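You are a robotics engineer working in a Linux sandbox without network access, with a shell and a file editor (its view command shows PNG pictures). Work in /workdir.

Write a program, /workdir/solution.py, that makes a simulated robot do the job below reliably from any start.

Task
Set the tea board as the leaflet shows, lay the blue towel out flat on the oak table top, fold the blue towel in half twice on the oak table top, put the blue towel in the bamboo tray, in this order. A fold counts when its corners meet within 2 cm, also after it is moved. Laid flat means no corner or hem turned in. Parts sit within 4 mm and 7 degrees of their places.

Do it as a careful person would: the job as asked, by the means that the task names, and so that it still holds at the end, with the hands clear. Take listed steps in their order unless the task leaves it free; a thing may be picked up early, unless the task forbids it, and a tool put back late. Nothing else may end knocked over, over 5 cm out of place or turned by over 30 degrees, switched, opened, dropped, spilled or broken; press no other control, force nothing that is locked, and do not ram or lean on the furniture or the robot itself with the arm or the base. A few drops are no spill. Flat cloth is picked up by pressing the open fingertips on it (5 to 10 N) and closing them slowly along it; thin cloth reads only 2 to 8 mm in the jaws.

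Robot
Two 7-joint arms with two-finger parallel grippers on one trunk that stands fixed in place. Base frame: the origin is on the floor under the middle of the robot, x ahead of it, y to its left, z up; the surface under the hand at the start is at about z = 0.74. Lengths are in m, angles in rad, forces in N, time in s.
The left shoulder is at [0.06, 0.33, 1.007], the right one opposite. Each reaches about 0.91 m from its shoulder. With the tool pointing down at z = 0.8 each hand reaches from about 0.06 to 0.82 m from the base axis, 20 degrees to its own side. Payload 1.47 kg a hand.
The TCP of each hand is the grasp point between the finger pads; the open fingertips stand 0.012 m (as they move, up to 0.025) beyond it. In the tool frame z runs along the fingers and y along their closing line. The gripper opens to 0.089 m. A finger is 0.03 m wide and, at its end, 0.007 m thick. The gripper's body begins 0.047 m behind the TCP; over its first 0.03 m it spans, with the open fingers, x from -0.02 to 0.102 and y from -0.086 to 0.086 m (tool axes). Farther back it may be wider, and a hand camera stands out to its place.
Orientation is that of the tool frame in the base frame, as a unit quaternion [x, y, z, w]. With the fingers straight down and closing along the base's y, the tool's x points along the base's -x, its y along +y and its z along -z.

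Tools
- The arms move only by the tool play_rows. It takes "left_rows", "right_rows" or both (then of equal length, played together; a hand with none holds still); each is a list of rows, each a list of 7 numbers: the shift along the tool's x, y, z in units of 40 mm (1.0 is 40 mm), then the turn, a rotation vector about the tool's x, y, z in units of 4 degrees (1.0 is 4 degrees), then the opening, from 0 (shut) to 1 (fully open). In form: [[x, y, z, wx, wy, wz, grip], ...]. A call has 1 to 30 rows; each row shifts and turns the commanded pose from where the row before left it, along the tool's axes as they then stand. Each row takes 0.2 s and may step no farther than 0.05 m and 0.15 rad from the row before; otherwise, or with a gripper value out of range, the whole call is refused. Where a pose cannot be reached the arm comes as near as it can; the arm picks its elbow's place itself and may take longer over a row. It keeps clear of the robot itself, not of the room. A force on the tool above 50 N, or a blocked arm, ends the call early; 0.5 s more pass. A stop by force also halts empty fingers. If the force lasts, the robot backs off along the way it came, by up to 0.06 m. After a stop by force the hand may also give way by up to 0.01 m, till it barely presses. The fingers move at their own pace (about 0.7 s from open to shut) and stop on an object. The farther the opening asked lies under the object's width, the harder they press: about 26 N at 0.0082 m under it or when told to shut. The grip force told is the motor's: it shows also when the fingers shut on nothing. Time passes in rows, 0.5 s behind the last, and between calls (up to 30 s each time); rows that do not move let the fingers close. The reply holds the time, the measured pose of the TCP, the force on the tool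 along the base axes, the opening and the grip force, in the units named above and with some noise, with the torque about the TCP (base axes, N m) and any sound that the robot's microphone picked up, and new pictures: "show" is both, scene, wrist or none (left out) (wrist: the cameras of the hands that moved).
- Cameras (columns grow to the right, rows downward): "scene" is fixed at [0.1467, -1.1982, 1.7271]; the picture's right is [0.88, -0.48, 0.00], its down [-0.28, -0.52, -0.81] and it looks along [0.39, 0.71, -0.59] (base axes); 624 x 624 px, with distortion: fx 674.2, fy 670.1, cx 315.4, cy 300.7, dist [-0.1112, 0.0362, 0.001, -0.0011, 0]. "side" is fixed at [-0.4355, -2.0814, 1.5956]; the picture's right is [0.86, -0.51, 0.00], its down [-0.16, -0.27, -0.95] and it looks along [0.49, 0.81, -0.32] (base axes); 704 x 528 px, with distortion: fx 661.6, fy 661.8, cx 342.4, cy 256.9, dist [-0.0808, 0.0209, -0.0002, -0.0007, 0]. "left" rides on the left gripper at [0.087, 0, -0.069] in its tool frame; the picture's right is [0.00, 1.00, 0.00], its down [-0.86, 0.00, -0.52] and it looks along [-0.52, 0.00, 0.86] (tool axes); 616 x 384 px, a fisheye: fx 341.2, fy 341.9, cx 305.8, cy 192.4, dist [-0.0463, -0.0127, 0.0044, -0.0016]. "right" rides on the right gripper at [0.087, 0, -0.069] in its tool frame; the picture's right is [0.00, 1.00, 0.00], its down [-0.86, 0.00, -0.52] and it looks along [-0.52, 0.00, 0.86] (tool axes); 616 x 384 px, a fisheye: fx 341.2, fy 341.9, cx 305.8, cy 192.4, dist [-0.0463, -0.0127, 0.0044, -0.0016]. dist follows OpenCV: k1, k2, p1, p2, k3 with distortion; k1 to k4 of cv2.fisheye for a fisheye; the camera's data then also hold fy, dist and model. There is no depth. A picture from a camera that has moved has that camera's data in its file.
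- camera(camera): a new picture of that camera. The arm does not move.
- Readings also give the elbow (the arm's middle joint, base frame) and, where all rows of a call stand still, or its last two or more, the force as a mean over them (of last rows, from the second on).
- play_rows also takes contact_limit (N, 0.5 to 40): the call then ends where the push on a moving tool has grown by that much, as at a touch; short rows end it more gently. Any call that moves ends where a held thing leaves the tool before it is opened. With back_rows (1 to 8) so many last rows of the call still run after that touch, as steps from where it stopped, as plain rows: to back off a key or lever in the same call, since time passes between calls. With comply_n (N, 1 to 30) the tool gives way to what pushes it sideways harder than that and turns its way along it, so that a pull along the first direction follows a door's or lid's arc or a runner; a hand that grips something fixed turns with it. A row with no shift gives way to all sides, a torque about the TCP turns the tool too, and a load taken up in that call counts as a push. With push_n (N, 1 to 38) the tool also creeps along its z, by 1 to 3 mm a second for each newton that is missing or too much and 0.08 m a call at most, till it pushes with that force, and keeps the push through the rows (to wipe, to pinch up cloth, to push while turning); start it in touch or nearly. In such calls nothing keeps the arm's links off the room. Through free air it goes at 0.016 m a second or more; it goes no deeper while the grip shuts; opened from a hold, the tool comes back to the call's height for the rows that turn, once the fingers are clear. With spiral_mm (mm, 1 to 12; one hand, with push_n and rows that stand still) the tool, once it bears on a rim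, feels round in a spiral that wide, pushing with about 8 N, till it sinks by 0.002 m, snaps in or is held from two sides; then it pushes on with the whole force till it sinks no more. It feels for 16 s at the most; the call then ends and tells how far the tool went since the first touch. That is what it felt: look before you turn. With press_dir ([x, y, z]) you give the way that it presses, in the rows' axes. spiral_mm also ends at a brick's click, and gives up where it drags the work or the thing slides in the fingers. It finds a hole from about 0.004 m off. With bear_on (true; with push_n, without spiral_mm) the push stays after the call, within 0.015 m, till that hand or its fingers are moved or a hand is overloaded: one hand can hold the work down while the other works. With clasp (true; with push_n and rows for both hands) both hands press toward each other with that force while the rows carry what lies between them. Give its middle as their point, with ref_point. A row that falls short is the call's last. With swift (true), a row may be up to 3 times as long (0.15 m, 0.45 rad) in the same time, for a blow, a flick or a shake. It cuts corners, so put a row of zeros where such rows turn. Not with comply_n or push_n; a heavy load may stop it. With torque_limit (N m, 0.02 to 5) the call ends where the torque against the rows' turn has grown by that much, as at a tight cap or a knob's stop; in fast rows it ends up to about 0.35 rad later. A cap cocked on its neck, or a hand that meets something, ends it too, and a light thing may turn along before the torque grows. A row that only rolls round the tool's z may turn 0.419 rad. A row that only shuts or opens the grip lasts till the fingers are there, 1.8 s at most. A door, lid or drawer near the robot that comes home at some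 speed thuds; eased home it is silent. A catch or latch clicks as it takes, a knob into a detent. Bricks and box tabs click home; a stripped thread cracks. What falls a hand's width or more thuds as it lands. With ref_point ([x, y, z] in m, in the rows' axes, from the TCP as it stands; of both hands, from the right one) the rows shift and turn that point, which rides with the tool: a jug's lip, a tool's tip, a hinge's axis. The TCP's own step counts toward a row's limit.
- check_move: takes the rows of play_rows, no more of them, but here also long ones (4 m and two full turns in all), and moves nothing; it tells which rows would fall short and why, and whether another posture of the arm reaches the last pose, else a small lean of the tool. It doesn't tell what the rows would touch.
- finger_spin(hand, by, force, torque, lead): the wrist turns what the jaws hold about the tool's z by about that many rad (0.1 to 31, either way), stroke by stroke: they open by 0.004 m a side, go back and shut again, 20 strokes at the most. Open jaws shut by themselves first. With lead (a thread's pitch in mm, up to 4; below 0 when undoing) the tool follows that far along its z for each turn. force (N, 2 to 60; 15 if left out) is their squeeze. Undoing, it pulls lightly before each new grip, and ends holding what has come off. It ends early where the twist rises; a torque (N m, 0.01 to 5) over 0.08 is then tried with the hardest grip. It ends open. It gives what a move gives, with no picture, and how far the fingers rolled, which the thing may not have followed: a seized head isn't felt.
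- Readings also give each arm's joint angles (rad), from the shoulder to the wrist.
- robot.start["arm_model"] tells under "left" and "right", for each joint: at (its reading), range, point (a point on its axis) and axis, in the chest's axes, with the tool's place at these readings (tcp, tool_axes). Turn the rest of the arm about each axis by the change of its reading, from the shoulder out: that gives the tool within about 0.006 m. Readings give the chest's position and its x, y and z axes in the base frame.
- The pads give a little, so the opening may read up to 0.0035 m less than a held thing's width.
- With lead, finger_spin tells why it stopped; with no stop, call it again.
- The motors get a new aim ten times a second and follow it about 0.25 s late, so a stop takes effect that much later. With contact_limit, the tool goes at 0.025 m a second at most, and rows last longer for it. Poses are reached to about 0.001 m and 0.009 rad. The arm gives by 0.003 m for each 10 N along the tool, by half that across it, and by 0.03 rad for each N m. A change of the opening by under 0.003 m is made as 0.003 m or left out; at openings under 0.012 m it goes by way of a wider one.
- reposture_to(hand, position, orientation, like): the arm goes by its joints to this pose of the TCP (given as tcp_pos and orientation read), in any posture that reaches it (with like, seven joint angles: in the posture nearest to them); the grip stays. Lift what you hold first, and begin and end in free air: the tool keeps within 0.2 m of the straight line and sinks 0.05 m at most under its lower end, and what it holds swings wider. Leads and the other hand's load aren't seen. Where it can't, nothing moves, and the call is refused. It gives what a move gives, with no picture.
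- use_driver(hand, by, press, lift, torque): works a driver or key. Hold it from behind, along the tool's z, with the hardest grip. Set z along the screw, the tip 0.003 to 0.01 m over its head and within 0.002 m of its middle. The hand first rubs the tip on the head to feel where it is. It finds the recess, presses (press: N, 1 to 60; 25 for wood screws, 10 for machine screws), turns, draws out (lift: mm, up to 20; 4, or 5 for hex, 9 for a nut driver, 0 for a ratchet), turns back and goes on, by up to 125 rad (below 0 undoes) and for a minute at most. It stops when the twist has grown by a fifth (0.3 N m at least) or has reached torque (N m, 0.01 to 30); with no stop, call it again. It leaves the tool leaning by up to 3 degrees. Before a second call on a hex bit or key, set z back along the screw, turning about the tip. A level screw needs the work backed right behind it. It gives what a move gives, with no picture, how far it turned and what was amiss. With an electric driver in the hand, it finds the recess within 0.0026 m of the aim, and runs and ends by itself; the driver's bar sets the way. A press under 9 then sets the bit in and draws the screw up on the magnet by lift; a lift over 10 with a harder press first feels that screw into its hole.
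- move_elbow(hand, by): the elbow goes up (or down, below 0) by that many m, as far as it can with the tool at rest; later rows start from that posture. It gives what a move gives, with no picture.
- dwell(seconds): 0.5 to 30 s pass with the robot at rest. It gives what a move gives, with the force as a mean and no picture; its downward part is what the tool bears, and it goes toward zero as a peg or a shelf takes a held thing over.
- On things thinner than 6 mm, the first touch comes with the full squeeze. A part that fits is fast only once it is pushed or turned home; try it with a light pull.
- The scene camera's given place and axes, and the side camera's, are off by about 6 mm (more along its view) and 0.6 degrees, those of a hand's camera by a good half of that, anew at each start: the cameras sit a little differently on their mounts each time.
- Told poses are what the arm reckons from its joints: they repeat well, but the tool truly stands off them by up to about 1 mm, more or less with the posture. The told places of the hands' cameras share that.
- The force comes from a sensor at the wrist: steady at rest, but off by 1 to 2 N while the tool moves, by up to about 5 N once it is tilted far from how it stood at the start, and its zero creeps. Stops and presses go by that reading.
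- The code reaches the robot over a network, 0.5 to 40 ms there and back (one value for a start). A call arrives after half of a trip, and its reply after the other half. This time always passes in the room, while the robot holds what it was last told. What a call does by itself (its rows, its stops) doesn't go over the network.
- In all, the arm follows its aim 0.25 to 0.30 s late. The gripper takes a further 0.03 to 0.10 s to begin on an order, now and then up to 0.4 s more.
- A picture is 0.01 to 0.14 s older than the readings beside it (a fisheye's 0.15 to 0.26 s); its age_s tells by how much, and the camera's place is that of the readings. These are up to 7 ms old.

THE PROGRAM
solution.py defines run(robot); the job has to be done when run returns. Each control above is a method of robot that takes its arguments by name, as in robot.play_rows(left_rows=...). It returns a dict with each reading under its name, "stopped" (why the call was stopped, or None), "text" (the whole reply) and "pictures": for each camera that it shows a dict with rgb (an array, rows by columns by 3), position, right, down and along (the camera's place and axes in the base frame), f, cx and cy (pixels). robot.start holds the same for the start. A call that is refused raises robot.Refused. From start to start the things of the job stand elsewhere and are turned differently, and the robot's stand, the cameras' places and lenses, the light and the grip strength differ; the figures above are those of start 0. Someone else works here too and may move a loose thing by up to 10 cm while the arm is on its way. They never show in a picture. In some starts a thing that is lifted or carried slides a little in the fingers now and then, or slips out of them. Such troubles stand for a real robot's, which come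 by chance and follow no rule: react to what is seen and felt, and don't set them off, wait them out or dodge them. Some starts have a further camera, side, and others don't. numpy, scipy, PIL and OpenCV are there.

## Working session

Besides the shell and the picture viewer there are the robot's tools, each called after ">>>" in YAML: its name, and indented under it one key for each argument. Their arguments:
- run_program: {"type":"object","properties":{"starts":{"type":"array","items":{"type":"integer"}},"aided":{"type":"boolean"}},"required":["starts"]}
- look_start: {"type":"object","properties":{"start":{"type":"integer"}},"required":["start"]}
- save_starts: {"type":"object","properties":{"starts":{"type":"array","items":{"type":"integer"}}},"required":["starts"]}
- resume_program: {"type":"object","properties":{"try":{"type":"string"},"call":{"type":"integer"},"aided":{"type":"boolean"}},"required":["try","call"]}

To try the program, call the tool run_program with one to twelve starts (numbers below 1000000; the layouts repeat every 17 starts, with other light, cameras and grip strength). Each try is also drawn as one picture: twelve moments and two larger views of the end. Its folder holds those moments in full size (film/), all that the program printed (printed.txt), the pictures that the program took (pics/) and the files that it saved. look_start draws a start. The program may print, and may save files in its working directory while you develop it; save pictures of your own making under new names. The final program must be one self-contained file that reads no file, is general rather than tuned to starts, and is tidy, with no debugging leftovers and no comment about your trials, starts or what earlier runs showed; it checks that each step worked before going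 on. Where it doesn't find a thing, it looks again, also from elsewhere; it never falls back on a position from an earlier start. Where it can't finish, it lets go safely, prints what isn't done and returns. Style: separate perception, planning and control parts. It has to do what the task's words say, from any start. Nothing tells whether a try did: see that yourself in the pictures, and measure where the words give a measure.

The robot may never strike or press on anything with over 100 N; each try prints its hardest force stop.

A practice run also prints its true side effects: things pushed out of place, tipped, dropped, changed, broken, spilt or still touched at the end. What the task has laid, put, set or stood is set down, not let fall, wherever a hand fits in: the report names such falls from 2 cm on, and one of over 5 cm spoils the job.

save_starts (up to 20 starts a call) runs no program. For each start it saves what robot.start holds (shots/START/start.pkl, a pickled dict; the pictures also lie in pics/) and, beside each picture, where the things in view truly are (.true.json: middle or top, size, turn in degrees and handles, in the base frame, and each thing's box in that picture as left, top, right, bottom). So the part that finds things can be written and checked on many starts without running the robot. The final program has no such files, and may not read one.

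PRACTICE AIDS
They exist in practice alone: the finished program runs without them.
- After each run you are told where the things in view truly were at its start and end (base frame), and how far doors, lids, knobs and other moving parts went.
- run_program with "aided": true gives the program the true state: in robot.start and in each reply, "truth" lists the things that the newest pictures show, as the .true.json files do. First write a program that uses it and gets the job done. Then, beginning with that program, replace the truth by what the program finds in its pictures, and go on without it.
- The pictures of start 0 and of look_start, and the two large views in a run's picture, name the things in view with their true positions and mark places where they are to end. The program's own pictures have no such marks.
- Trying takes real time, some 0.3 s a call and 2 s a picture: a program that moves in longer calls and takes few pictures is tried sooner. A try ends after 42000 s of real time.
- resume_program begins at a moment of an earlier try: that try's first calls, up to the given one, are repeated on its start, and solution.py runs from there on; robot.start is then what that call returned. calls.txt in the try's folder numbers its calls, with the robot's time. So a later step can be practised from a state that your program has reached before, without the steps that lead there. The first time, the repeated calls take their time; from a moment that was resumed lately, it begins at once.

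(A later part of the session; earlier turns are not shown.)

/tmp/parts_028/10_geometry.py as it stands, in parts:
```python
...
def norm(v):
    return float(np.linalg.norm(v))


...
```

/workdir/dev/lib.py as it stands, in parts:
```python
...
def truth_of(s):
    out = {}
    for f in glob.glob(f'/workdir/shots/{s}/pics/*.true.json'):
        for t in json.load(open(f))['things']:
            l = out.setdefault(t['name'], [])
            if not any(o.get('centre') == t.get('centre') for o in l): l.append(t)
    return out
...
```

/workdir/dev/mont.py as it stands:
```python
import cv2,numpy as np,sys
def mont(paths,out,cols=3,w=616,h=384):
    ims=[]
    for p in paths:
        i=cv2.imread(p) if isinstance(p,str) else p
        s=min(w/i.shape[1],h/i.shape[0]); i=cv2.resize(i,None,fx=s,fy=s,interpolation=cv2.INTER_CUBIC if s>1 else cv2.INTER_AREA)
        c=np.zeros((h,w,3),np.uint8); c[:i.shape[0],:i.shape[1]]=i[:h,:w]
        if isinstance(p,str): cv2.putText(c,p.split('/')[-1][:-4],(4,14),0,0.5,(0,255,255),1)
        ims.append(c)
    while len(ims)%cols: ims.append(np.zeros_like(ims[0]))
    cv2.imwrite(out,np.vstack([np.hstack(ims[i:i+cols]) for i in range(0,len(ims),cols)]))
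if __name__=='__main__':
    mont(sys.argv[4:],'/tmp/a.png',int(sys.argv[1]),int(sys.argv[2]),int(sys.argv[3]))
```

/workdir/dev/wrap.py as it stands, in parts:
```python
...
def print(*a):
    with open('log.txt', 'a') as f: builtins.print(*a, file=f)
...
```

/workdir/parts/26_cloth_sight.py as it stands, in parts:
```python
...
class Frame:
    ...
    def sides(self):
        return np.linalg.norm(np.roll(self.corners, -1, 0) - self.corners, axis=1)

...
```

```bash
cd /workdir; cat dev/mock.py; cat dev/lib.py
```

```text
"""Kinematic stand-in for the robot with a drawn table; catches Python errors. usage: mock.py START [state]"""
import sys, os, pickle, json, shutil, numpy as np, cv2
from scipy.spatial.transform import Rotation
S = int(sys.argv[1]); d = f'/tmp/mock_start{S}'; shutil.rmtree(d, ignore_errors=True); os.makedirs(d + '/pics'); os.chdir(d)
G = {}; exec(compile(open('/workdir/solution.py').read(), 'solution.py', 'exec'), G)
sys.path.insert(0, '/workdir/dev')
import glob
truth = []
for f in glob.glob(f'/workdir/shots/{S}/pics/*.true.json'):
    for t in json.load(open(f))['things']:
        if not any(o['name'] == t['name'] and o.get('centre') == t.get('centre') for o in truth): truth.append(t)
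tw = [t for t in truth if t['name'] == 'blue towel'][0]; cx, cy, _ = [t for t in truth if t['name'] == 'oak table top'][0]['top']
SHAPES = [[(0, .18), (-.1, -.05), (0, -.18), (.03, 0)], [(0, .18), (-.1, -.05), (0, -.18), (.1, -.05)], [(-.146, .146), (-.146, -.146), (.146, -.146), (.146, .146)]]
LAYS = []
_lay = G['ClothHands'].lay_down
def lay_down(self, lay, speed):
    assert len(LAYS) < 8
    LAYS.append(lay); return _lay(self, lay, speed)
G['ClothHands'].lay_down = lay_down
class R:
    class Refused(Exception): pass
    def __init__(s):
        s.start = pickle.load(open(f'/workdir/shots/{S}/start.pkl', 'rb')); s.start['truth'] = truth; s.r = dict(s.start); s.n = 0; s.stage = -1; s.shut = False; s.next()
        s.r['stopped'] = None; s.r['text'] = ''
    def next(s):
        s.stage += 1 + (s.stage == 4); m = np.array([cx - .15, cy + .09])
        sq = np.array(SHAPES[2])
        if os.environ.get("STAGE") and s.stage == 0: s.stage = int(os.environ["STAGE"])
        if s.stage == 0: s.poly = m + np.array([(0, .12), (-.08, 0.04), (-.06, -.03), (0, -.08), (.06, -.03), (.08, .04)]); C = [m, m, m, s.poly[0]]
        elif s.stage == 1: s.poly = m + np.array([(0.0, .18), (-.1, -.08), (0, -.18), (.1, -.08)]) @ np.array([[.8, -.6], [.6, .8]]); C = [m, s.poly[2], m, s.poly[0]]
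        elif s.stage == 2: s.poly = m + sq * [0.7, 1]; C = [s.poly[0], s.poly[1], m, m]
        elif s.stage == 3: s.poly = (LAYS[-1].middle + G['turned'](sq, LAYS[-1].way)) if LAYS else m + sq; C = s.poly
        elif s.stage in (4, 5): s.poly = LAYS[-1].middle + G['turned'](sq * [.5, 1], LAYS[-1].way) if s.stage == 4 else s.poly; C = s.poly[[0, 1, 1, 0]]
        elif s.stage == 6: s.poly = LAYS[-1].middle + G['turned'](sq * .5 + [.05, 0], LAYS[-1].way); C = s.poly[[0] * 4]
        else: s.poly = np.array([cx - .185, cy + .35]) + sq * .5; C = s.poly[[0] * 4]
        tw['own_corners'] = [[*p, 0.741] for p in np.array(C).tolist()]; tw['lies_open'] = 1.0 if s.stage == 3 else 0.5
    def play_rows(s, left_rows=None, right_rows=None, **k):
        s.r = dict(s.r)
        assert not (left_rows and right_rows) or len(left_rows) == len(right_rows)
        was = s.shut
        for h, rows in (('left', left_rows), ('right', right_rows)):
            if not rows: continue
            assert 1 <= len(rows) <= 30
            p = np.array(s.r[h + '_tcp_pos']); M = Rotation.from_quat(s.r[h + '_orientation'])
            for r in rows:
                assert np.linalg.norm(r[:3]) * .04 <= .0501 and np.radians(np.linalg.norm(r[3:6]) * 4) <= .1501 and 0 <= r[6] <= 1, r
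                p = p + M.apply(np.array(r[:3]) * .04); M = M * Rotation.from_rotvec(np.radians(np.array(r[3:6]) * 4))
                assert p[2] > 0.75, p
            s.r[h + '_tcp_pos'] = np.round(p, 4).tolist(); s.r[h + '_orientation'] = M.as_quat().tolist(); s.r[h + '_opening'] = max(0.002, rows[-1][6] * .089); s.r[h + '_elbow'] = (G['SHOULDER'][h] + [0, 0, .3]).tolist()
            s.shut = rows[-1][6] == 0 and (s.shut or ('push_n' in k and rows[0][6] > 0) or (s.stage >= 5 and rows[0][6] > 0.3))
            st = G['arm_stretch'](h, G['Pose'].from_axes(p, M.as_matrix(), 0))
            if st > 0.64: print('STRETCH', h, p, st)
        if was and not s.shut: s.next()
        s.r['time'] += 0.5 + 0.2 * len(left_rows or right_rows)
        return s.r
    def reposture_to(s, hand, position, orientation, like=None):
        s.r = dict(s.r); s.r[hand + '_tcp_pos'] = position; s.r[hand + '_orientation'] = orientation; return s.r
    def move_elbow(s, **k): return s.r
    def dwell(s, **k): return s.r
    def check_move(s, **k): return {'text': 'every row is in reach'}
    def camera(s, camera):
        pic = dict(s.start['pictures'][camera]); pic['rgb'] = np.full((384, 616, 3), (180, 140, 90), np.uint8)
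        v = G['View'](pic, G['Pose'].from_axes(s.r[camera + '_tcp_pos'], Rotation.from_quat(s.r[camera + '_orientation']).as_matrix(), 0), 0.089, np.zeros(6))
        pts = np.vstack([np.linspace(a, b, 20) for a, b in zip(s.poly, np.roll(s.poly, -1, 0))])
        cv2.fillPoly(pic['rgb'], [np.round(v.project(G['at'](pts, .742))).astype(np.int32)], (50, 75, 130))
        s.n += 1; cv2.imwrite('pics/%03d_%s.png' % (s.n, camera), pic['rgb'][..., ::-1])
        return {'pictures': {camera: pic}, 'truth': truth}
def mock_tea(tea):
    b = [t for t in truth if t['name'] == 'tea board'][0]
    tea.board = B = G['Board'](G['at'](b['centre'][:2], 0.74), np.radians(b['yaw']))
    tea.placed = [G['Thing'](G['POT'], B.point(G['POT_SEAT']), 1, B.yaw + np.pi / 2)] + [G['Thing'](G['CUP'], B.point(c)) for c in G['CUP_SEATS']]
    M = G['MAP_GRID']; tea.station.table.top = (abs(M[..., 0] - cx) < .32) & (abs(M[..., 1] - cy) < .505)
    T = tea.station.table; T.add = lambda *a: None; T.top &= ~((M[..., 0] > cx + .12) & (M[..., 1] < cy)); T.seen[:] = True; T.oak, T.other = T.top * 1.0, ~T.top * 1.0
G['MOCK_TEA'] = mock_tea
G['find_tray'] = lambda *a: G['Tray'](np.array([cx - .185, cy + .35]), 0.0, 1.0)
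G['fit_tray'] = lambda *a: G['Tray'](np.array([cx - .185, cy + .35]), 0.0, 1.0)
G['run'](R()); print(''.join(l[:170].split('open 0.')[0].split('open 1.')[0].rstrip() + '\n' for l in open('log.txt') if len(sys.argv) < 3 or l.startswith(('Trace', '  File', 'FOLD', 'STOW')) or 'Error' in l or (' hang' in l and 'lay' in l)))
import glob, json, pickle, sys
for f in sorted(glob.glob('/workdir/parts/*.py')): exec(compile(open(f).read(), f, 'exec'))
def pic_of(path):
    d = json.load(open(path + '.json')); d['rgb'] = cv2.imread(path + '.png')[..., ::-1].copy(); return d
def truth_of(s):
    out = {}
    for f in glob.glob(f'/workdir/shots/{s}/pics/*.true.json'):
        for t in json.load(open(f))['things']:
            l = out.setdefault(t['name'], [])
            if not any(o.get('centre') == t.get('centre') for o in l): l.append(t)
    return out
sys.path.insert(0, '/workdir/dev')
from mont import mont
NAMES = {'clay teapot': POT, 'tea infuser': INFUSER, 'teapot lid': LID, 'tea cup': CUP}
def load(path, mount=None):
    if path.endswith('.png'): path = path[:-4]
    m = json.load(open(path + '.meta'))
    pic = pic_of(path)
    if m.get('tcp'): pose = Pose.from_axes(m['tcp'], Rotation.from_quat(m['quat']).as_matrix(), 0)
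    else:
        R = Rotation.from_matrix(np.array([pic[k] for k in ('right', 'down', 'along')]).T @ CAMERA_AXES).as_matrix()
        pose = Pose.from_axes(np.array(pic['position']) - R @ CAMERA_IN_TOOL, R, 0)
    v = View(pic, pose, m['opening'], np.array(m['mount'] if mount is None else mount)); v.meta = m; v.path = path
    return v
def metas(run):
    for f in sorted(glob.glob(f'/workdir/runs/{run}/pics/*.meta')):
        yield f[:-5], json.load(open(f))
def crop(v, point, radius, marks=(), size=300, text=''):
    px = v.project(point); r = radius / norm(v.place - point) * 345; k = size / 2 / r
    x0, y0 = px[0] - r, px[1] - r
    im = cv2.warpAffine(v.rgb[..., ::-1].astype(np.uint8), np.array([[k, 0, -x0 * k], [0, k, -y0 * k]]), (size, size), flags=cv2.INTER_CUBIC)
    for pts, c in marks:
        for p in v.project(np.atleast_2d(pts)): cv2.circle(im, (int((p[0] - x0) * k + .5), int((p[1] - y0) * k + .5)), 1, c, -1)
    cv2.putText(im, text, (3, 13), 0, 0.42, (0, 255, 255), 1)
    return im
def true_things(m, name):
    return [t for t in m['truth'] if t['name'] == name]
def true_foot(t): return np.array(t['centre'][:2] + [t['foot_top_z'][0]])
def world_of(run, call):
    d = pickle.load(open(f'/workdir/runs/{run}/state/{call}.pkl', 'rb'))
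    tm = TableMap(); tm.top, tm.seen, tm.oak, tm.other = d['top'], d['seen'], d['oak'], d['other']
    board = Board(*d['board']); K = {k.name: k for k in (POT, INFUSER, LID, CUP)}
    things = [Thing(K[n], f, 1.0, s) for n, f, s in d['placed']]; tray = Tray(*d['tray'])
    clutter = np.vstack([body_points(t) for t in things] + [board_points(board), tm.backdrop(.74)])
    f = [f for f, m in metas(run) if m['call'] == call][0]
    return Surroundings(tm, board, tray, clutter, .74, []), tray, board, Cloth(load(f), .74, d['place']), d
```

```bash
cd /workdir && cat dev/sum.py; python3 dev/sum.py 033 | cut -c1-330 | head -70
```

```text
"""compact history of the towel stage: sum.py RUN [starts]"""
import sys, glob, re
runs = sorted(glob.glob('/workdir/runs/%s_start*' % sys.argv[1]), key=lambda r: int(r.split('start')[1]))
for r in runs:
    if sys.argv[2:] and r.split('start')[1] not in sys.argv[2:]: continue
    out = []
    for l in open(r + '/log.txt'):
        if l.startswith('LOOK'):
            w = l.split(); g = re.search(r'gaps \[(.*?)\] rag (\d+)', l)
            out.append('[%s a%s%s%s]' % (w[2], w[8][1:] if w[8][0] == '0' else w[8], ' O' if ' open 1 flat 0' in l else ' F' if 'flat 1' in l else '', ' g%d r%s' % (max(map(int, g.group(1).split())), g.group(2)) if g and float(w[8]) > .85 else ''))
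        elif l.startswith('  TAKE'): out.append(('2' if l.count("': (") == 2 else '1') + ('' if 'TAKE True' in l else 'x'))
        elif l.startswith('    still_there False'): out.append('moved')
        elif l.startswith('    smooth'): out.append('h' if 'hem' in l else 's')
        elif l.startswith('    hang False'): out.append('HANGFAIL')
        elif l.startswith('    lay_down False'): out.append('LAYFAIL')
        elif l.startswith(('FOLD', 'STOW')): out.append('\n   <%s>' % ' '.join(l.split()[:3]))
    print('==', r.split('start')[1], ' '.join(out))
== 1530 [133 a.29] 2 [152 a.71] 2 [172 a.99 F g5 r4] 2 [191 a.50] 
   <FOLD1 True 7.3> 1 [218 a.38] 
   <FOLD2 False 240.4> 1 [259 a.30] 2 [277 a.49] 2
== 1532 [130 a.28] 2 [144 a.43] 2 [165 a.97 O g17 r13] h [172 a.98 O g14 r12] h [179 a1.00 O g9 r11] s [186 a1.00 O g5 r11] 2 [204 a.99 O g11 r9] s [211 a.99 O g5 r8] 2 [230 a.93 g51 r36] 2 [248 a.93 g51 r36] 2 [267 a.97 O g21 r14] h [276 a.99 O g20 r14] s [283 a.99 F g6 r4] 2 [302 a.51] 
   <FOLD1 True 26.1> 1 [328 a.26] 
   <FOLD2 False 27.2> 1
== 1535 [127 a.33] 2 [145 a.87 g38 r28] 2 [164 a.98 O g8 r7] h [172 a.99 O g10 r10] s [179 a.98 F g7 r6] 2 [198 a.51] 
   <FOLD1 True 7.6> 1 [224 a.28] 
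   <FOLD2 False 23.4> 1 [245 a.46] 2 [265 a.53] 2
== 1548 [116 a.26] 2 [134 a.85] 2 [154 a.95 O g10 r8] h [162 a.97 O g11 r10] s [169 a.99 O g9 r7] s [176 a.99 F g6 r7] 2 [195 a.51] 
   <FOLD1 True 3.2> 1 [218 a.26] 
   <FOLD2 True 15.3> [251 a.26] 
   <STOWED True 12.1>
== 1551 [136 a.26] 2 [154 a.59] 2 [172 a.97 O g14 r11] h [179 a.97 O g18 r16] s [186 a.95 g28 r20] 2 [204 a.99 O g14 r10] h [211 a1.00 O g15 r10] s [219 a1.01 O g11 r7] 2 [238 a.99 O g12 r8] h [245 a.99 O g12 r9] h [252 a1.01 O g11 r7] s [259 a1.01 O g11 r7] 2 [277 a.97 O g12 r11] h [284 a.98 O g12 r9] h [291 a1.01 O g12 r9] s [
== 1555 [127 a.22] 2 [145 a.32] 2 [163 a.63] 2 [181 a.98 O g11 r10] h [189 a.99 O g11 r8] s [196 a1.00 F g6 r6] 2 [215 a.51] 
   <FOLD1 True 18.7> 1 [238 a.27] 
   <FOLD2 False 31.6> 1 [270 a.29] 2
== 1567 [121 a.24] 2 [140 a.32] 2 LAYFAIL [163 a.68] 2 [181 a.80] 2 [227 a.81] 2 [256 a.79] 2
== 1571 [126 a.22] moved [131 a.22] 2x 1 [149 a.41] 2 [167 a.97 O g9 r7] h [174 a.99 O g10 r7] s [181 a1.00 F g6 r4] 2 [200 a.51] 
   <FOLD1 True 15.1> 1 [227 a.26] 
   <FOLD2 True 26.0> [245 a.26] 
   <STOWED True 21.4>
== 1574 [125 a.32] 2 [144 a.98 O g5 r5] h [151 a1.00 F g4 r7] 2 [170 a.51] 
   <FOLD1 True 8.1> 1 [196 a.28] 
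   <FOLD2 True 25.6> [214 a.27] 
   <STOWED False 21.9> 1 [239 a.41] 2 [258 a.76] 2
== 1587 [124 a.23] 2 [144 a.57] 2 [162 a.68] 2 HANGFAIL [175 a.45] 2 [193 a.86 g46 r35] 2 [211 a.94 g13 r10] 2 [229 a.99 F g7 r6] 2 [248 a.51] 
   <FOLD1 True 14.4> 1 [264 a.27] 
   <FOLD2 True 39.2> [282 a.26] 
   <STOWED True 26.6>
== 1592 [123 a.25] 2 [141 a.81] 2 [159 a.94 O g13 r13] h [167 a.96 O g12 r13] s [174 a.97 O g10 r12] s [181 a.99 O g10 r7] 2 [199 a.97 O g4 r10] h [207 a.97 O g5 r9] h [214 a.98 O g8 r13] s [221 a.99 O g12 r10] h [231 a.98 O g11 r9] s [238 a.96 g11 r11] 2 [256 a1.00 g5 r4] 2 [274 a.99 O g9 r6] h [281 a1.00 F g7 r5] 2 [300 a.52] 
   <FOLD1 True 14.6> 1 [316 a.27] 
   <FOLD2 True 32.0> [345 a.27] 
   <STOWED False 19.8> 1
== 1594 [130 a.30] 2 [148 a.79] 2 [166 a1.00 F g6 r5] 2 [186 a.52] 
   <FOLD1 True 9.4> 1 [202 a.27] 
   <FOLD2 False 30.4> 1 [241 a.34] 2 [259 a.76] 2 [277 a.97 O g11 r8] s [284 a.98 O g10 r7] h
```

```bash
cd /workdir && python3 - <<'E'
import sys; sys.path.insert(0,'dev')
exec(open('dev/lib.py').read())
for s in range(17):
    T = truth_of(s); cx,cy,_ = T['oak table top'][0]['top']; b=T['tea board'][0]; t=T['bamboo tray'][0]; w=T['blue towel'][0]
    print(s, 'table', cx, cy, 'tray', t['centre'][:2], t['yaw'], 'board rel', round(b['centre'][0]-cx,3), round(b['centre'][1]-cy,3), b['yaw'], 'towel rel', round(w['centre'][0]-cx,3), round(w['centre'][1]-cy,3), w['lies_open'])
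E
```

```text
0 table 0.665 -0.09 tray [0.48, 0.26] -90.0 board rel -0.005 -0.317 -89.0 towel rel -0.081 0.063 0.29
1 table 0.615 -0.04 tray [0.43, 0.31] -90.0 board rel -0.029 -0.219 -88.0 towel rel -0.078 0.089 0.26
2 table 0.515 -0.04 tray [0.33, 0.31] -90.0 board rel -0.033 -0.259 -89.0 towel rel -0.135 0.091 0.29
3 table 0.515 0.11 tray [0.33, 0.46] -90.0 board rel -0.019 -0.195 -96.0 towel rel -0.172 0.063 0.24
4 table 0.565 0.01 tray [0.38, 0.36] -90.0 board rel -0.015 -0.228 -85.0 towel rel -0.124 0.1 0.26
5 table 0.515 0.06 tray [0.33, 0.41] -90.0 board rel -0.007 -0.268 -89.0 towel rel -0.086 0.085 0.34
6 table 0.565 0.01 tray [0.38, 0.36] -90.0 board rel -0.03 -0.279 91.0 towel rel -0.191 0.079 0.24
7 table 0.565 0.01 tray [0.38, 0.36] -90.0 board rel -0.017 -0.195 84.0 towel rel -0.083 0.101 0.24
8 table 0.565 -0.09 tray [0.38, 0.26] -90.0 board rel -0.017 -0.31 90.0 towel rel -0.132 0.092 0.24
9 table 0.565 0.06 tray [0.38, 0.41] -90.0 board rel -0.038 -0.27 91.0 towel rel -0.144 0.097 0.28
10 table 0.565 0.01 tray [0.38, 0.36] -90.0 board rel -0.01 -0.314 -86.0 towel rel -0.109 0.077 0.34
11 table 0.515 -0.04 tray [0.33, 0.31] -90.0 board rel -0.015 -0.247 97.0 towel rel -0.079 0.078 0.26
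12 table 0.565 0.01 tray [0.38, 0.36] -90.0 board rel -0.019 -0.242 -85.0 towel rel -0.088 0.08 0.27
13 table 0.665 -0.04 tray [0.48, 0.31] -90.0 board rel -0.029 -0.287 -90.0 towel rel -0.123 0.093 0.31
14 table 0.565 0.01 tray [0.38, 0.36] -90.0 board rel -0.022 -0.296 -97.0 towel rel -0.075 0.069 0.31
15 table 0.615 0.01 tray [0.43, 0.36] -90.0 board rel -0.023 -0.289 -88.0 towel rel -0.064 0.08 0.27
16 table 0.615 -0.04 tray [0.43, 0.31] -90.0 board rel -0.014 -0.259 -91.0 towel rel -0.082 0.066 0.24
```

```bash
cd /workdir && cat dev/folds.py; grep -h -B8 "^FOLD1" runs/033_start1555/log.txt | cut -c1-330
```

```text
"""numbers of the folds: folds.py RUN"""
import sys, glob, re, numpy as np
for r in sorted(glob.glob('/workdir/runs/%s_start*' % sys.argv[1]), key=lambda r: int(r.split('start')[1])):
    on = False
    for l in open(r + '/log.txt'):
        C = np.array(eval(l[l.rindex('[['):])) * 1000 - [0, 0, 740] if ']]' in l and 'd01' in l else None
        c = lambda: ' '.join('(%d %d %d)' % tuple(np.round(p)) for p in C) + ' top%d' % round(float(l.split('top ')[1].split()[0]) * 1000 - 740) if C is not None else ''
        if l.startswith('VARIANT'): v = l.strip(); on = False
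        if l.startswith('SPREAD'): on = True; print('==', r.split('start')[1], v, '\n   flat ', c())
        if not on: continue
        if l.startswith(('    pinch', '    shift', '    scoop')): print('  ', l.strip()[:70])
        if l.startswith('  TAKE'): print('  ', l.strip()[:150])
        if l.startswith(('    hang', '    lay_down', '    draw')): print('  ', l.split()[0], l.split()[1][0], c())
        if l.startswith('LOOK'): sides = re.search(r'sides.*rag \d+', l)
        if l.startswith(('FOLD', 'STOW')):
            print('  ', ' '.join(l.split()[:7]), sides and sides.group(0), c())
            if l.startswith('STOW') or 'False' in l: on = False
  TAKE True turn -0.06 merit 0.030 {'right': ([0.403, -0.154], 3, -1.51), 'left': ([0.388, 0.09], 3, 4.76)}
    hang True lay [ 0.44  -0.045] way 0 merit -0.018 slide 0.075 open 0.09 top 0.899  d01 283 d12 15 d23 288 d30 10 d02 290 d13 281 [[0.305, 0.1, 0.753], [0.303, -0.183, 0.756], [0.29, -0.19, 0.754], [0.295, 0.098, 0.755]]
   SNAP 1hung pics/241_right.png 0.0024 open 0.08 top 0.899  d01 283 d12 14 d23 288 d30 10 d02 290 d13 281 [[0.304, 0.1, 0.753], [0.302, -0.183, 0.756], [0.29, -0.19, 0.754], [0.294, 0.098, 0.755]]
   SNAP 1hung pics/242_left.png 0.0024 open 0.09 top 0.899  d01 283 d12 14 d23 288 d30 11 d02 290 d13 281 [[0.301, 0.1, 0.752], [0.299, -0.183, 0.756], [0.287, -0.19, 0.754], [0.291, 0.098, 0.755]]
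    lay_down True open 0.50 top 0.766  d01 282 d12 19 d23 291 d30 5 d02 294 d13 279 [[0.359, 0.102, 0.741], [0.371, -0.18, 0.741], [0.357, -0.192, 0.744], [0.356, 0.099, 0.743]]
   SNAP 1laid pics/245_right.png 0.0024 open 0.50 top 0.766  d01 282 d12 19 d23 291 d30 5 d02 294 d13 279 [[0.359, 0.102, 0.741], [0.371, -0.18, 0.741], [0.357, -0.192, 0.744], [0.356, 0.099, 0.743]]
   SNAP 1laid pics/246_left.png 0.0024 open 0.50 top 0.766  d01 282 d12 19 d23 291 d30 5 d02 294 d13 279 [[0.359, 0.102, 0.741], [0.371, -0.18, 0.741], [0.357, -0.192, 0.744], [0.356, 0.099, 0.743]]
LOOK call 215 t 383 real 2370 area 0.51 whole 1 open 0 flat 0 sides [295 148 300 149] gaps [5 6 1 2] rag 4 | open 0.53 top 0.753  d01 282 d12 19 d23 291 d30 5 d02 294 d13 279 [[0.359, 0.102, 0.741], [0.371, -0.18, 0.741], [0.357, -0.192, 0.744], [0.356, 0.099, 0.743]]
FOLD1 True 18.7 call 215 misfit 5.0 open 0.53 top 0.753  d01 282 d12 19 d23 291 d30 5 d02 294 d13 279 [[0.359, 0.102, 0.741], [0.371, -0.18, 0.741], [0.357, -0.192, 0.744], [0.356, 0.099, 0.743]]
```

```bash
cd /workdir && cat > dev/f1.py <<'E'
"""fold 1 numbers: per end mismatch along/across/z"""
import sys, glob, re, numpy as np
for run in sys.argv[1:]:
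  for r in sorted(glob.glob('/workdir/runs/%s_start*' % run), key=lambda r: int(r.split('start')[1])):
    on = False
    for l in open(r + '/log.txt'):
        C = np.array(eval(l[l.rindex('[['):])) * 1000 - [0, 0, 740] if ']]' in l and 'd01' in l else None
        if l.startswith('SPREAD'): on = True; C0 = C; hung = None; ops = ''; laid=None
        if not on: continue
        if l.startswith('    pinch'): ops = re.findall(r"'(\w)\w+': ([\d.]+)", l); ops = ' '.join('%s%.1f' % (a, 1000 * float(b)) for a, b in ops)
        if l.startswith('    hang'): hung = C; way = np.radians(float(re.search(r'way (-?\d+)', l).group(1)))
        if l.startswith('LOOK'): sides = re.search(r'sides.*rag \d+', l); call = l.split()[2]
        if l.startswith('FOLD1'):
            on = False
            if hung is None: continue
            u = np.array([np.cos(way), np.sin(way)]); v = np.array([-u[1], u[0]])
            D = np.linalg.norm(C[:, None] - C, axis=-1)
            pairs = [(0, 1), (2, 3)] if D[0, 1] < D[1, 2] else [(1, 2), (3, 0)]
            pairs.sort(key=lambda p: C[p[0], :2] @ v)
            out = []
            for a, b in pairs:
                if hung[a, :2] @ u > hung[b, :2] @ u: a, b = b, a      # a = top
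                d = C[a] - C[b]; h = hung[a] - hung[b]
                out.append('top%d longer %3d side %3d z %2d/%2d (hung dz %3d) ' % (a, -d[:2] @ u, d[:2] @ v, C[a, 2], C[b, 2], -h[2]))
            print(run, r.split('start')[1].ljust(4), call, l.split()[2].ljust(5), ops.ljust(12), ' | '.join(out), 'T%d' % (1000 * float(l.split('top ')[1].split()[0]) - 740), sides and sides.group(0))
E
python3 dev/f1.py 030 032 033
```

```text
030 833  209 8.1   r2.3 l2.3    top1 longer   7 side   4 z  2/ 1 (hung dz   1)  | top2 longer   3 side   1 z  1/ 1 (hung dz  -2)  T14 sides [298 149 297 147] gaps [3 6 2 1] rag 4
030 848  264 5.1   r2.4 l2.4    top2 longer   4 side  -2 z  8/ 7 (hung dz   2)  | top3 longer   3 side  -4 z  2/ 1 (hung dz   1)  T11 sides [299 149 297 149] gaps [6 2 2 0] rag 4
030 851  171 15.3  r2.4 l2.4    top1 longer   4 side   7 z  2/ 1 (hung dz   2)  | top2 longer  15 side   2 z 17/15 (hung dz   6)  T17 sides [150 297 148 297] gaps [7 1 1 1] rag 4
030 866  197 16.9  r7.9 l5.6    top1 longer   5 side   6 z  5/ 1 (hung dz   8)  | top2 longer  13 side  10 z 19/15 (hung dz   7)  T27 sides [300 137 287 152] gaps [ 5 12  4  1] rag 9
030 869  175 8.2   r2.4 l7.7    top1 longer   2 side   4 z  3/ 2 (hung dz   0)  | top2 longer   8 side  -2 z  1/ 1 (hung dz   5)  T21 sides [147 299 148 293] gaps [ 5  1 12  7] rag 9
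030 887  170 6.4   r2.4 l2.4    top2 longer   4 side  -5 z  1/ 1 (hung dz  -2)  | top3 longer   5 side  -1 z  1/ 1 (hung dz   2)  T13 sides [297 149 301 149] gaps [5 3 2 0] rag 3
030 905  299 14.2  r2.4 l2.4    top1 longer  -1 side   9 z 14/ 3 (hung dz  -3)  | top2 longer   4 side  -2 z 13/11 (hung dz   1)  T15 sides [299 142 290 145] gaps [2 7 1 1] rag 5
030 923  253 7.7   r2.3 l2.3    top0 longer   7 side  -3 z  7/ 6 (hung dz   9)  | top2 longer   4 side  -1 z 12/13 (hung dz   0)  T18 sides [297 143 297 149] gaps [5 2 0 1] rag 6
030 923  365 4.4   r2.3 l2.3    top1 longer  -3 side   1 z  4/ 1 (hung dz  -7)  | top2 longer   2 side  -1 z  5/ 5 (hung dz  -2)  T13 sides [294 150 295 145] gaps [2 6 1 1] rag 5
030 961  229 9.5   r2.4 l2.4    top2 longer   9 side  -3 z 14/13 (hung dz   2)  | top3 longer  -3 side  -1 z  3/ 2 (hung dz  -5)  T17 sides [149 296 148 300] gaps [3 0 1 4] rag 4
030 999  171 12.5  r2.3 l5.7    top2 longer   3 side  -2 z  6/ 5 (hung dz   5)  | top3 longer   0 side  -6 z 16/ 5 (hung dz  -3)  T16 sides [289 150 302 149] gaps [6 1 3 2] rag 5
032 1309 183 11.7  r2.3 l2.3    top1 longer   2 side  11 z  8/ 6 (hung dz   2)  | top2 longer  -7 side   7 z  4/ 9 (hung dz  -4)  T15 sides [296 145 296 145] gaps [9 3 2 2] rag 6
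032 1327 191 5.4   r2.4 l2.4    top2 longer   5 side  -2 z  1/ 1 (hung dz   1)  | top3 longer   4 side  -1 z  3/ 1 (hung dz   0)  T12 sides [149 297 149 299] gaps [2 1 1 6] rag 4
032 1327 343 39.2  r2.4 l2.4    top3 longer   9 side  -2 z  6/ 7 (hung dz   5)  | top0 longer  39 side   3 z  6/ 3 (hung dz  24)  T26 sides [296 146 296 152] gaps [5 6 1 1] rag 4
032 1365 207 17.5  r2.3 l2.3    top1 longer  12 side  10 z 12/ 4 (hung dz  17)  | top3 longer   3 side -10 z  1/ 1 (hung dz   0)  T16 sides [299 146 297 145] gaps [ 2 12  4  1] rag 9
032 1388 197 13.9  r2.3 l2.3    top1 longer  -3 side   0 z  1/ 2 (hung dz  -4)  | top3 longer  -3 side  -8 z 15/ 4 (hung dz  -2)  T21 sides [295 149 296 146] gaps [5 5 2 1] rag 5
032 1404 175 12.6  r3.5 l6.7    top2 longer   1 side  -4 z  4/ 4 (hung dz   3)  | top3 longer   3 side -10 z 12/ 5 (hung dz   2)  T17 sides [291 146 299 149] gaps [3 3 1 2] rag 2
032 1422 222 18.1  r2.3 l2.3    top3 longer   4 side  -7 z  1/ 1 (hung dz  -3)  | top1 longer -18 side   2 z  1/ 1 (hung dz   4)  T26 sides [297 145 292 147] gaps [7 5 1 1] rag 7
032 1442 252 5.7   r2.3 l2.3    top1 longer  -5 side   2 z  4/ 5 (hung dz  -4)  | top3 longer   5 side  -2 z  2/ 4 (hung dz   2)  T13 sides [148 295 149 299] gaps [1 1 0 4] rag 5
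032 1475 191 5.1   r2.4 l2.4    top2 longer   5 side  -1 z  6/ 6 (hung dz   1)  | top3 longer  -4 side  -2 z  3/ 2 (hung dz  -4)  T14 sides [297 148 297 149] gaps [6 1 0 1] rag 4
032 1481 223 11.2  r2.4 l2.4    top1 longer -10 side   5 z 18/18 (hung dz  -4)  | top3 longer  -2 side   0 z  3/ 1 (hung dz  -9)  T21 sides [300 147 296 147] gaps [7 3 1 1] rag 4
032 1504 196 16.7  r2.3 l2.3    top1 longer  -6 side  10 z 16/ 4 (hung dz -13)  | top2 longer  -1 side   3 z  9/ 8 (hung dz  -3)  T16 sides [299 140 289 146] gaps [ 4 10  2  2] rag 7
033 1530 191 7.3   r7.6 l2.3    top1 longer  -4 side   5 z  6/ 7 (hung dz  -3)  | top2 longer   1 side   0 z  6/ 5 (hung dz   2)  T26 sides [296 141 296 151] gaps [3 3 7 2] rag 7
033 1532 302 26.1  r2.4 l2.4    top2 longer  15 side -17 z 14/ 1 (hung dz   0)  | top1 longer  10 side  -8 z  7/10 (hung dz  -1)  T17 sides [296 147 296 147] gaps [2 4 1 2] rag 6
033 1535 198 7.6   r2.3 l2.3    top2 longer   3 side   0 z  8/ 1 (hung dz   0)  | top3 longer   1 side  -3 z  2/ 1 (hung dz  -3)  T16 sides [290 149 300 149] gaps [4 3 3 1] rag 3
033 1548 195 3.2   r2.4 l2.4    top2 longer   1 side   3 z  5/ 5 (hung dz  -1)  | top3 longer   1 side  -2 z  2/ 1 (hung dz  -2)  T10 sides [296 147 293 147] gaps [6 3 1 2] rag 4
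033 1555 215 18.7  r2.4 l2.4    top2 longer  14 side -12 z  4/ 1 (hung dz   2)  | top3 longer   3 side  -3 z  3/ 1 (hung dz  -2)  T13 sides [295 148 300 149] gaps [5 6 1 2] rag 4
033 1571 200 15.1  r2.3 l2.3    top0 longer   1 side   0 z 16/ 1 (hung dz   6)  | top1 longer   2 side   0 z  3/ 2 (hung dz   2)  T16 sides [294 147 298 149] gaps [3 4 2 1] rag 3
033 1574 170 8.1   r2.3 l2.3    top2 longer   4 side  -7 z  1/ 1 (hung dz  -3)  | top3 longer   1 side  -5 z  4/ 1 (hung dz   0)  T10 sides [297 148 297 147] gaps [4 4 1 1] rag 3
033 1587 248 14.4  r2.4 l2.4    top2 longer   6 side  -2 z 10/ 7 (hung dz   7)  | top3 longer   1 side -13 z 19/13 (hung dz   2)  T21 sides [297 147 296 147] gaps [5 4 1 2] rag 3
033 1592 300 14.6  r2.3 l2.3    top2 longer   3 side  -2 z  4/ 3 (hung dz   2)  | top3 longer  -8 side  -7 z 16/ 6 (hung dz  -8)  T16 sides [297 151 299 148] gaps [4 4 2 1] rag 3
033 1594 186 9.4   r2.3 l2.3    top2 longer   4 side   0 z  8/ 6 (hung dz   6)  | top3 longer   2 side  -9 z  7/ 5 (hung dz   2)  T15 sides [293 149 300 150] gaps [5 2 1 2] rag 3
```

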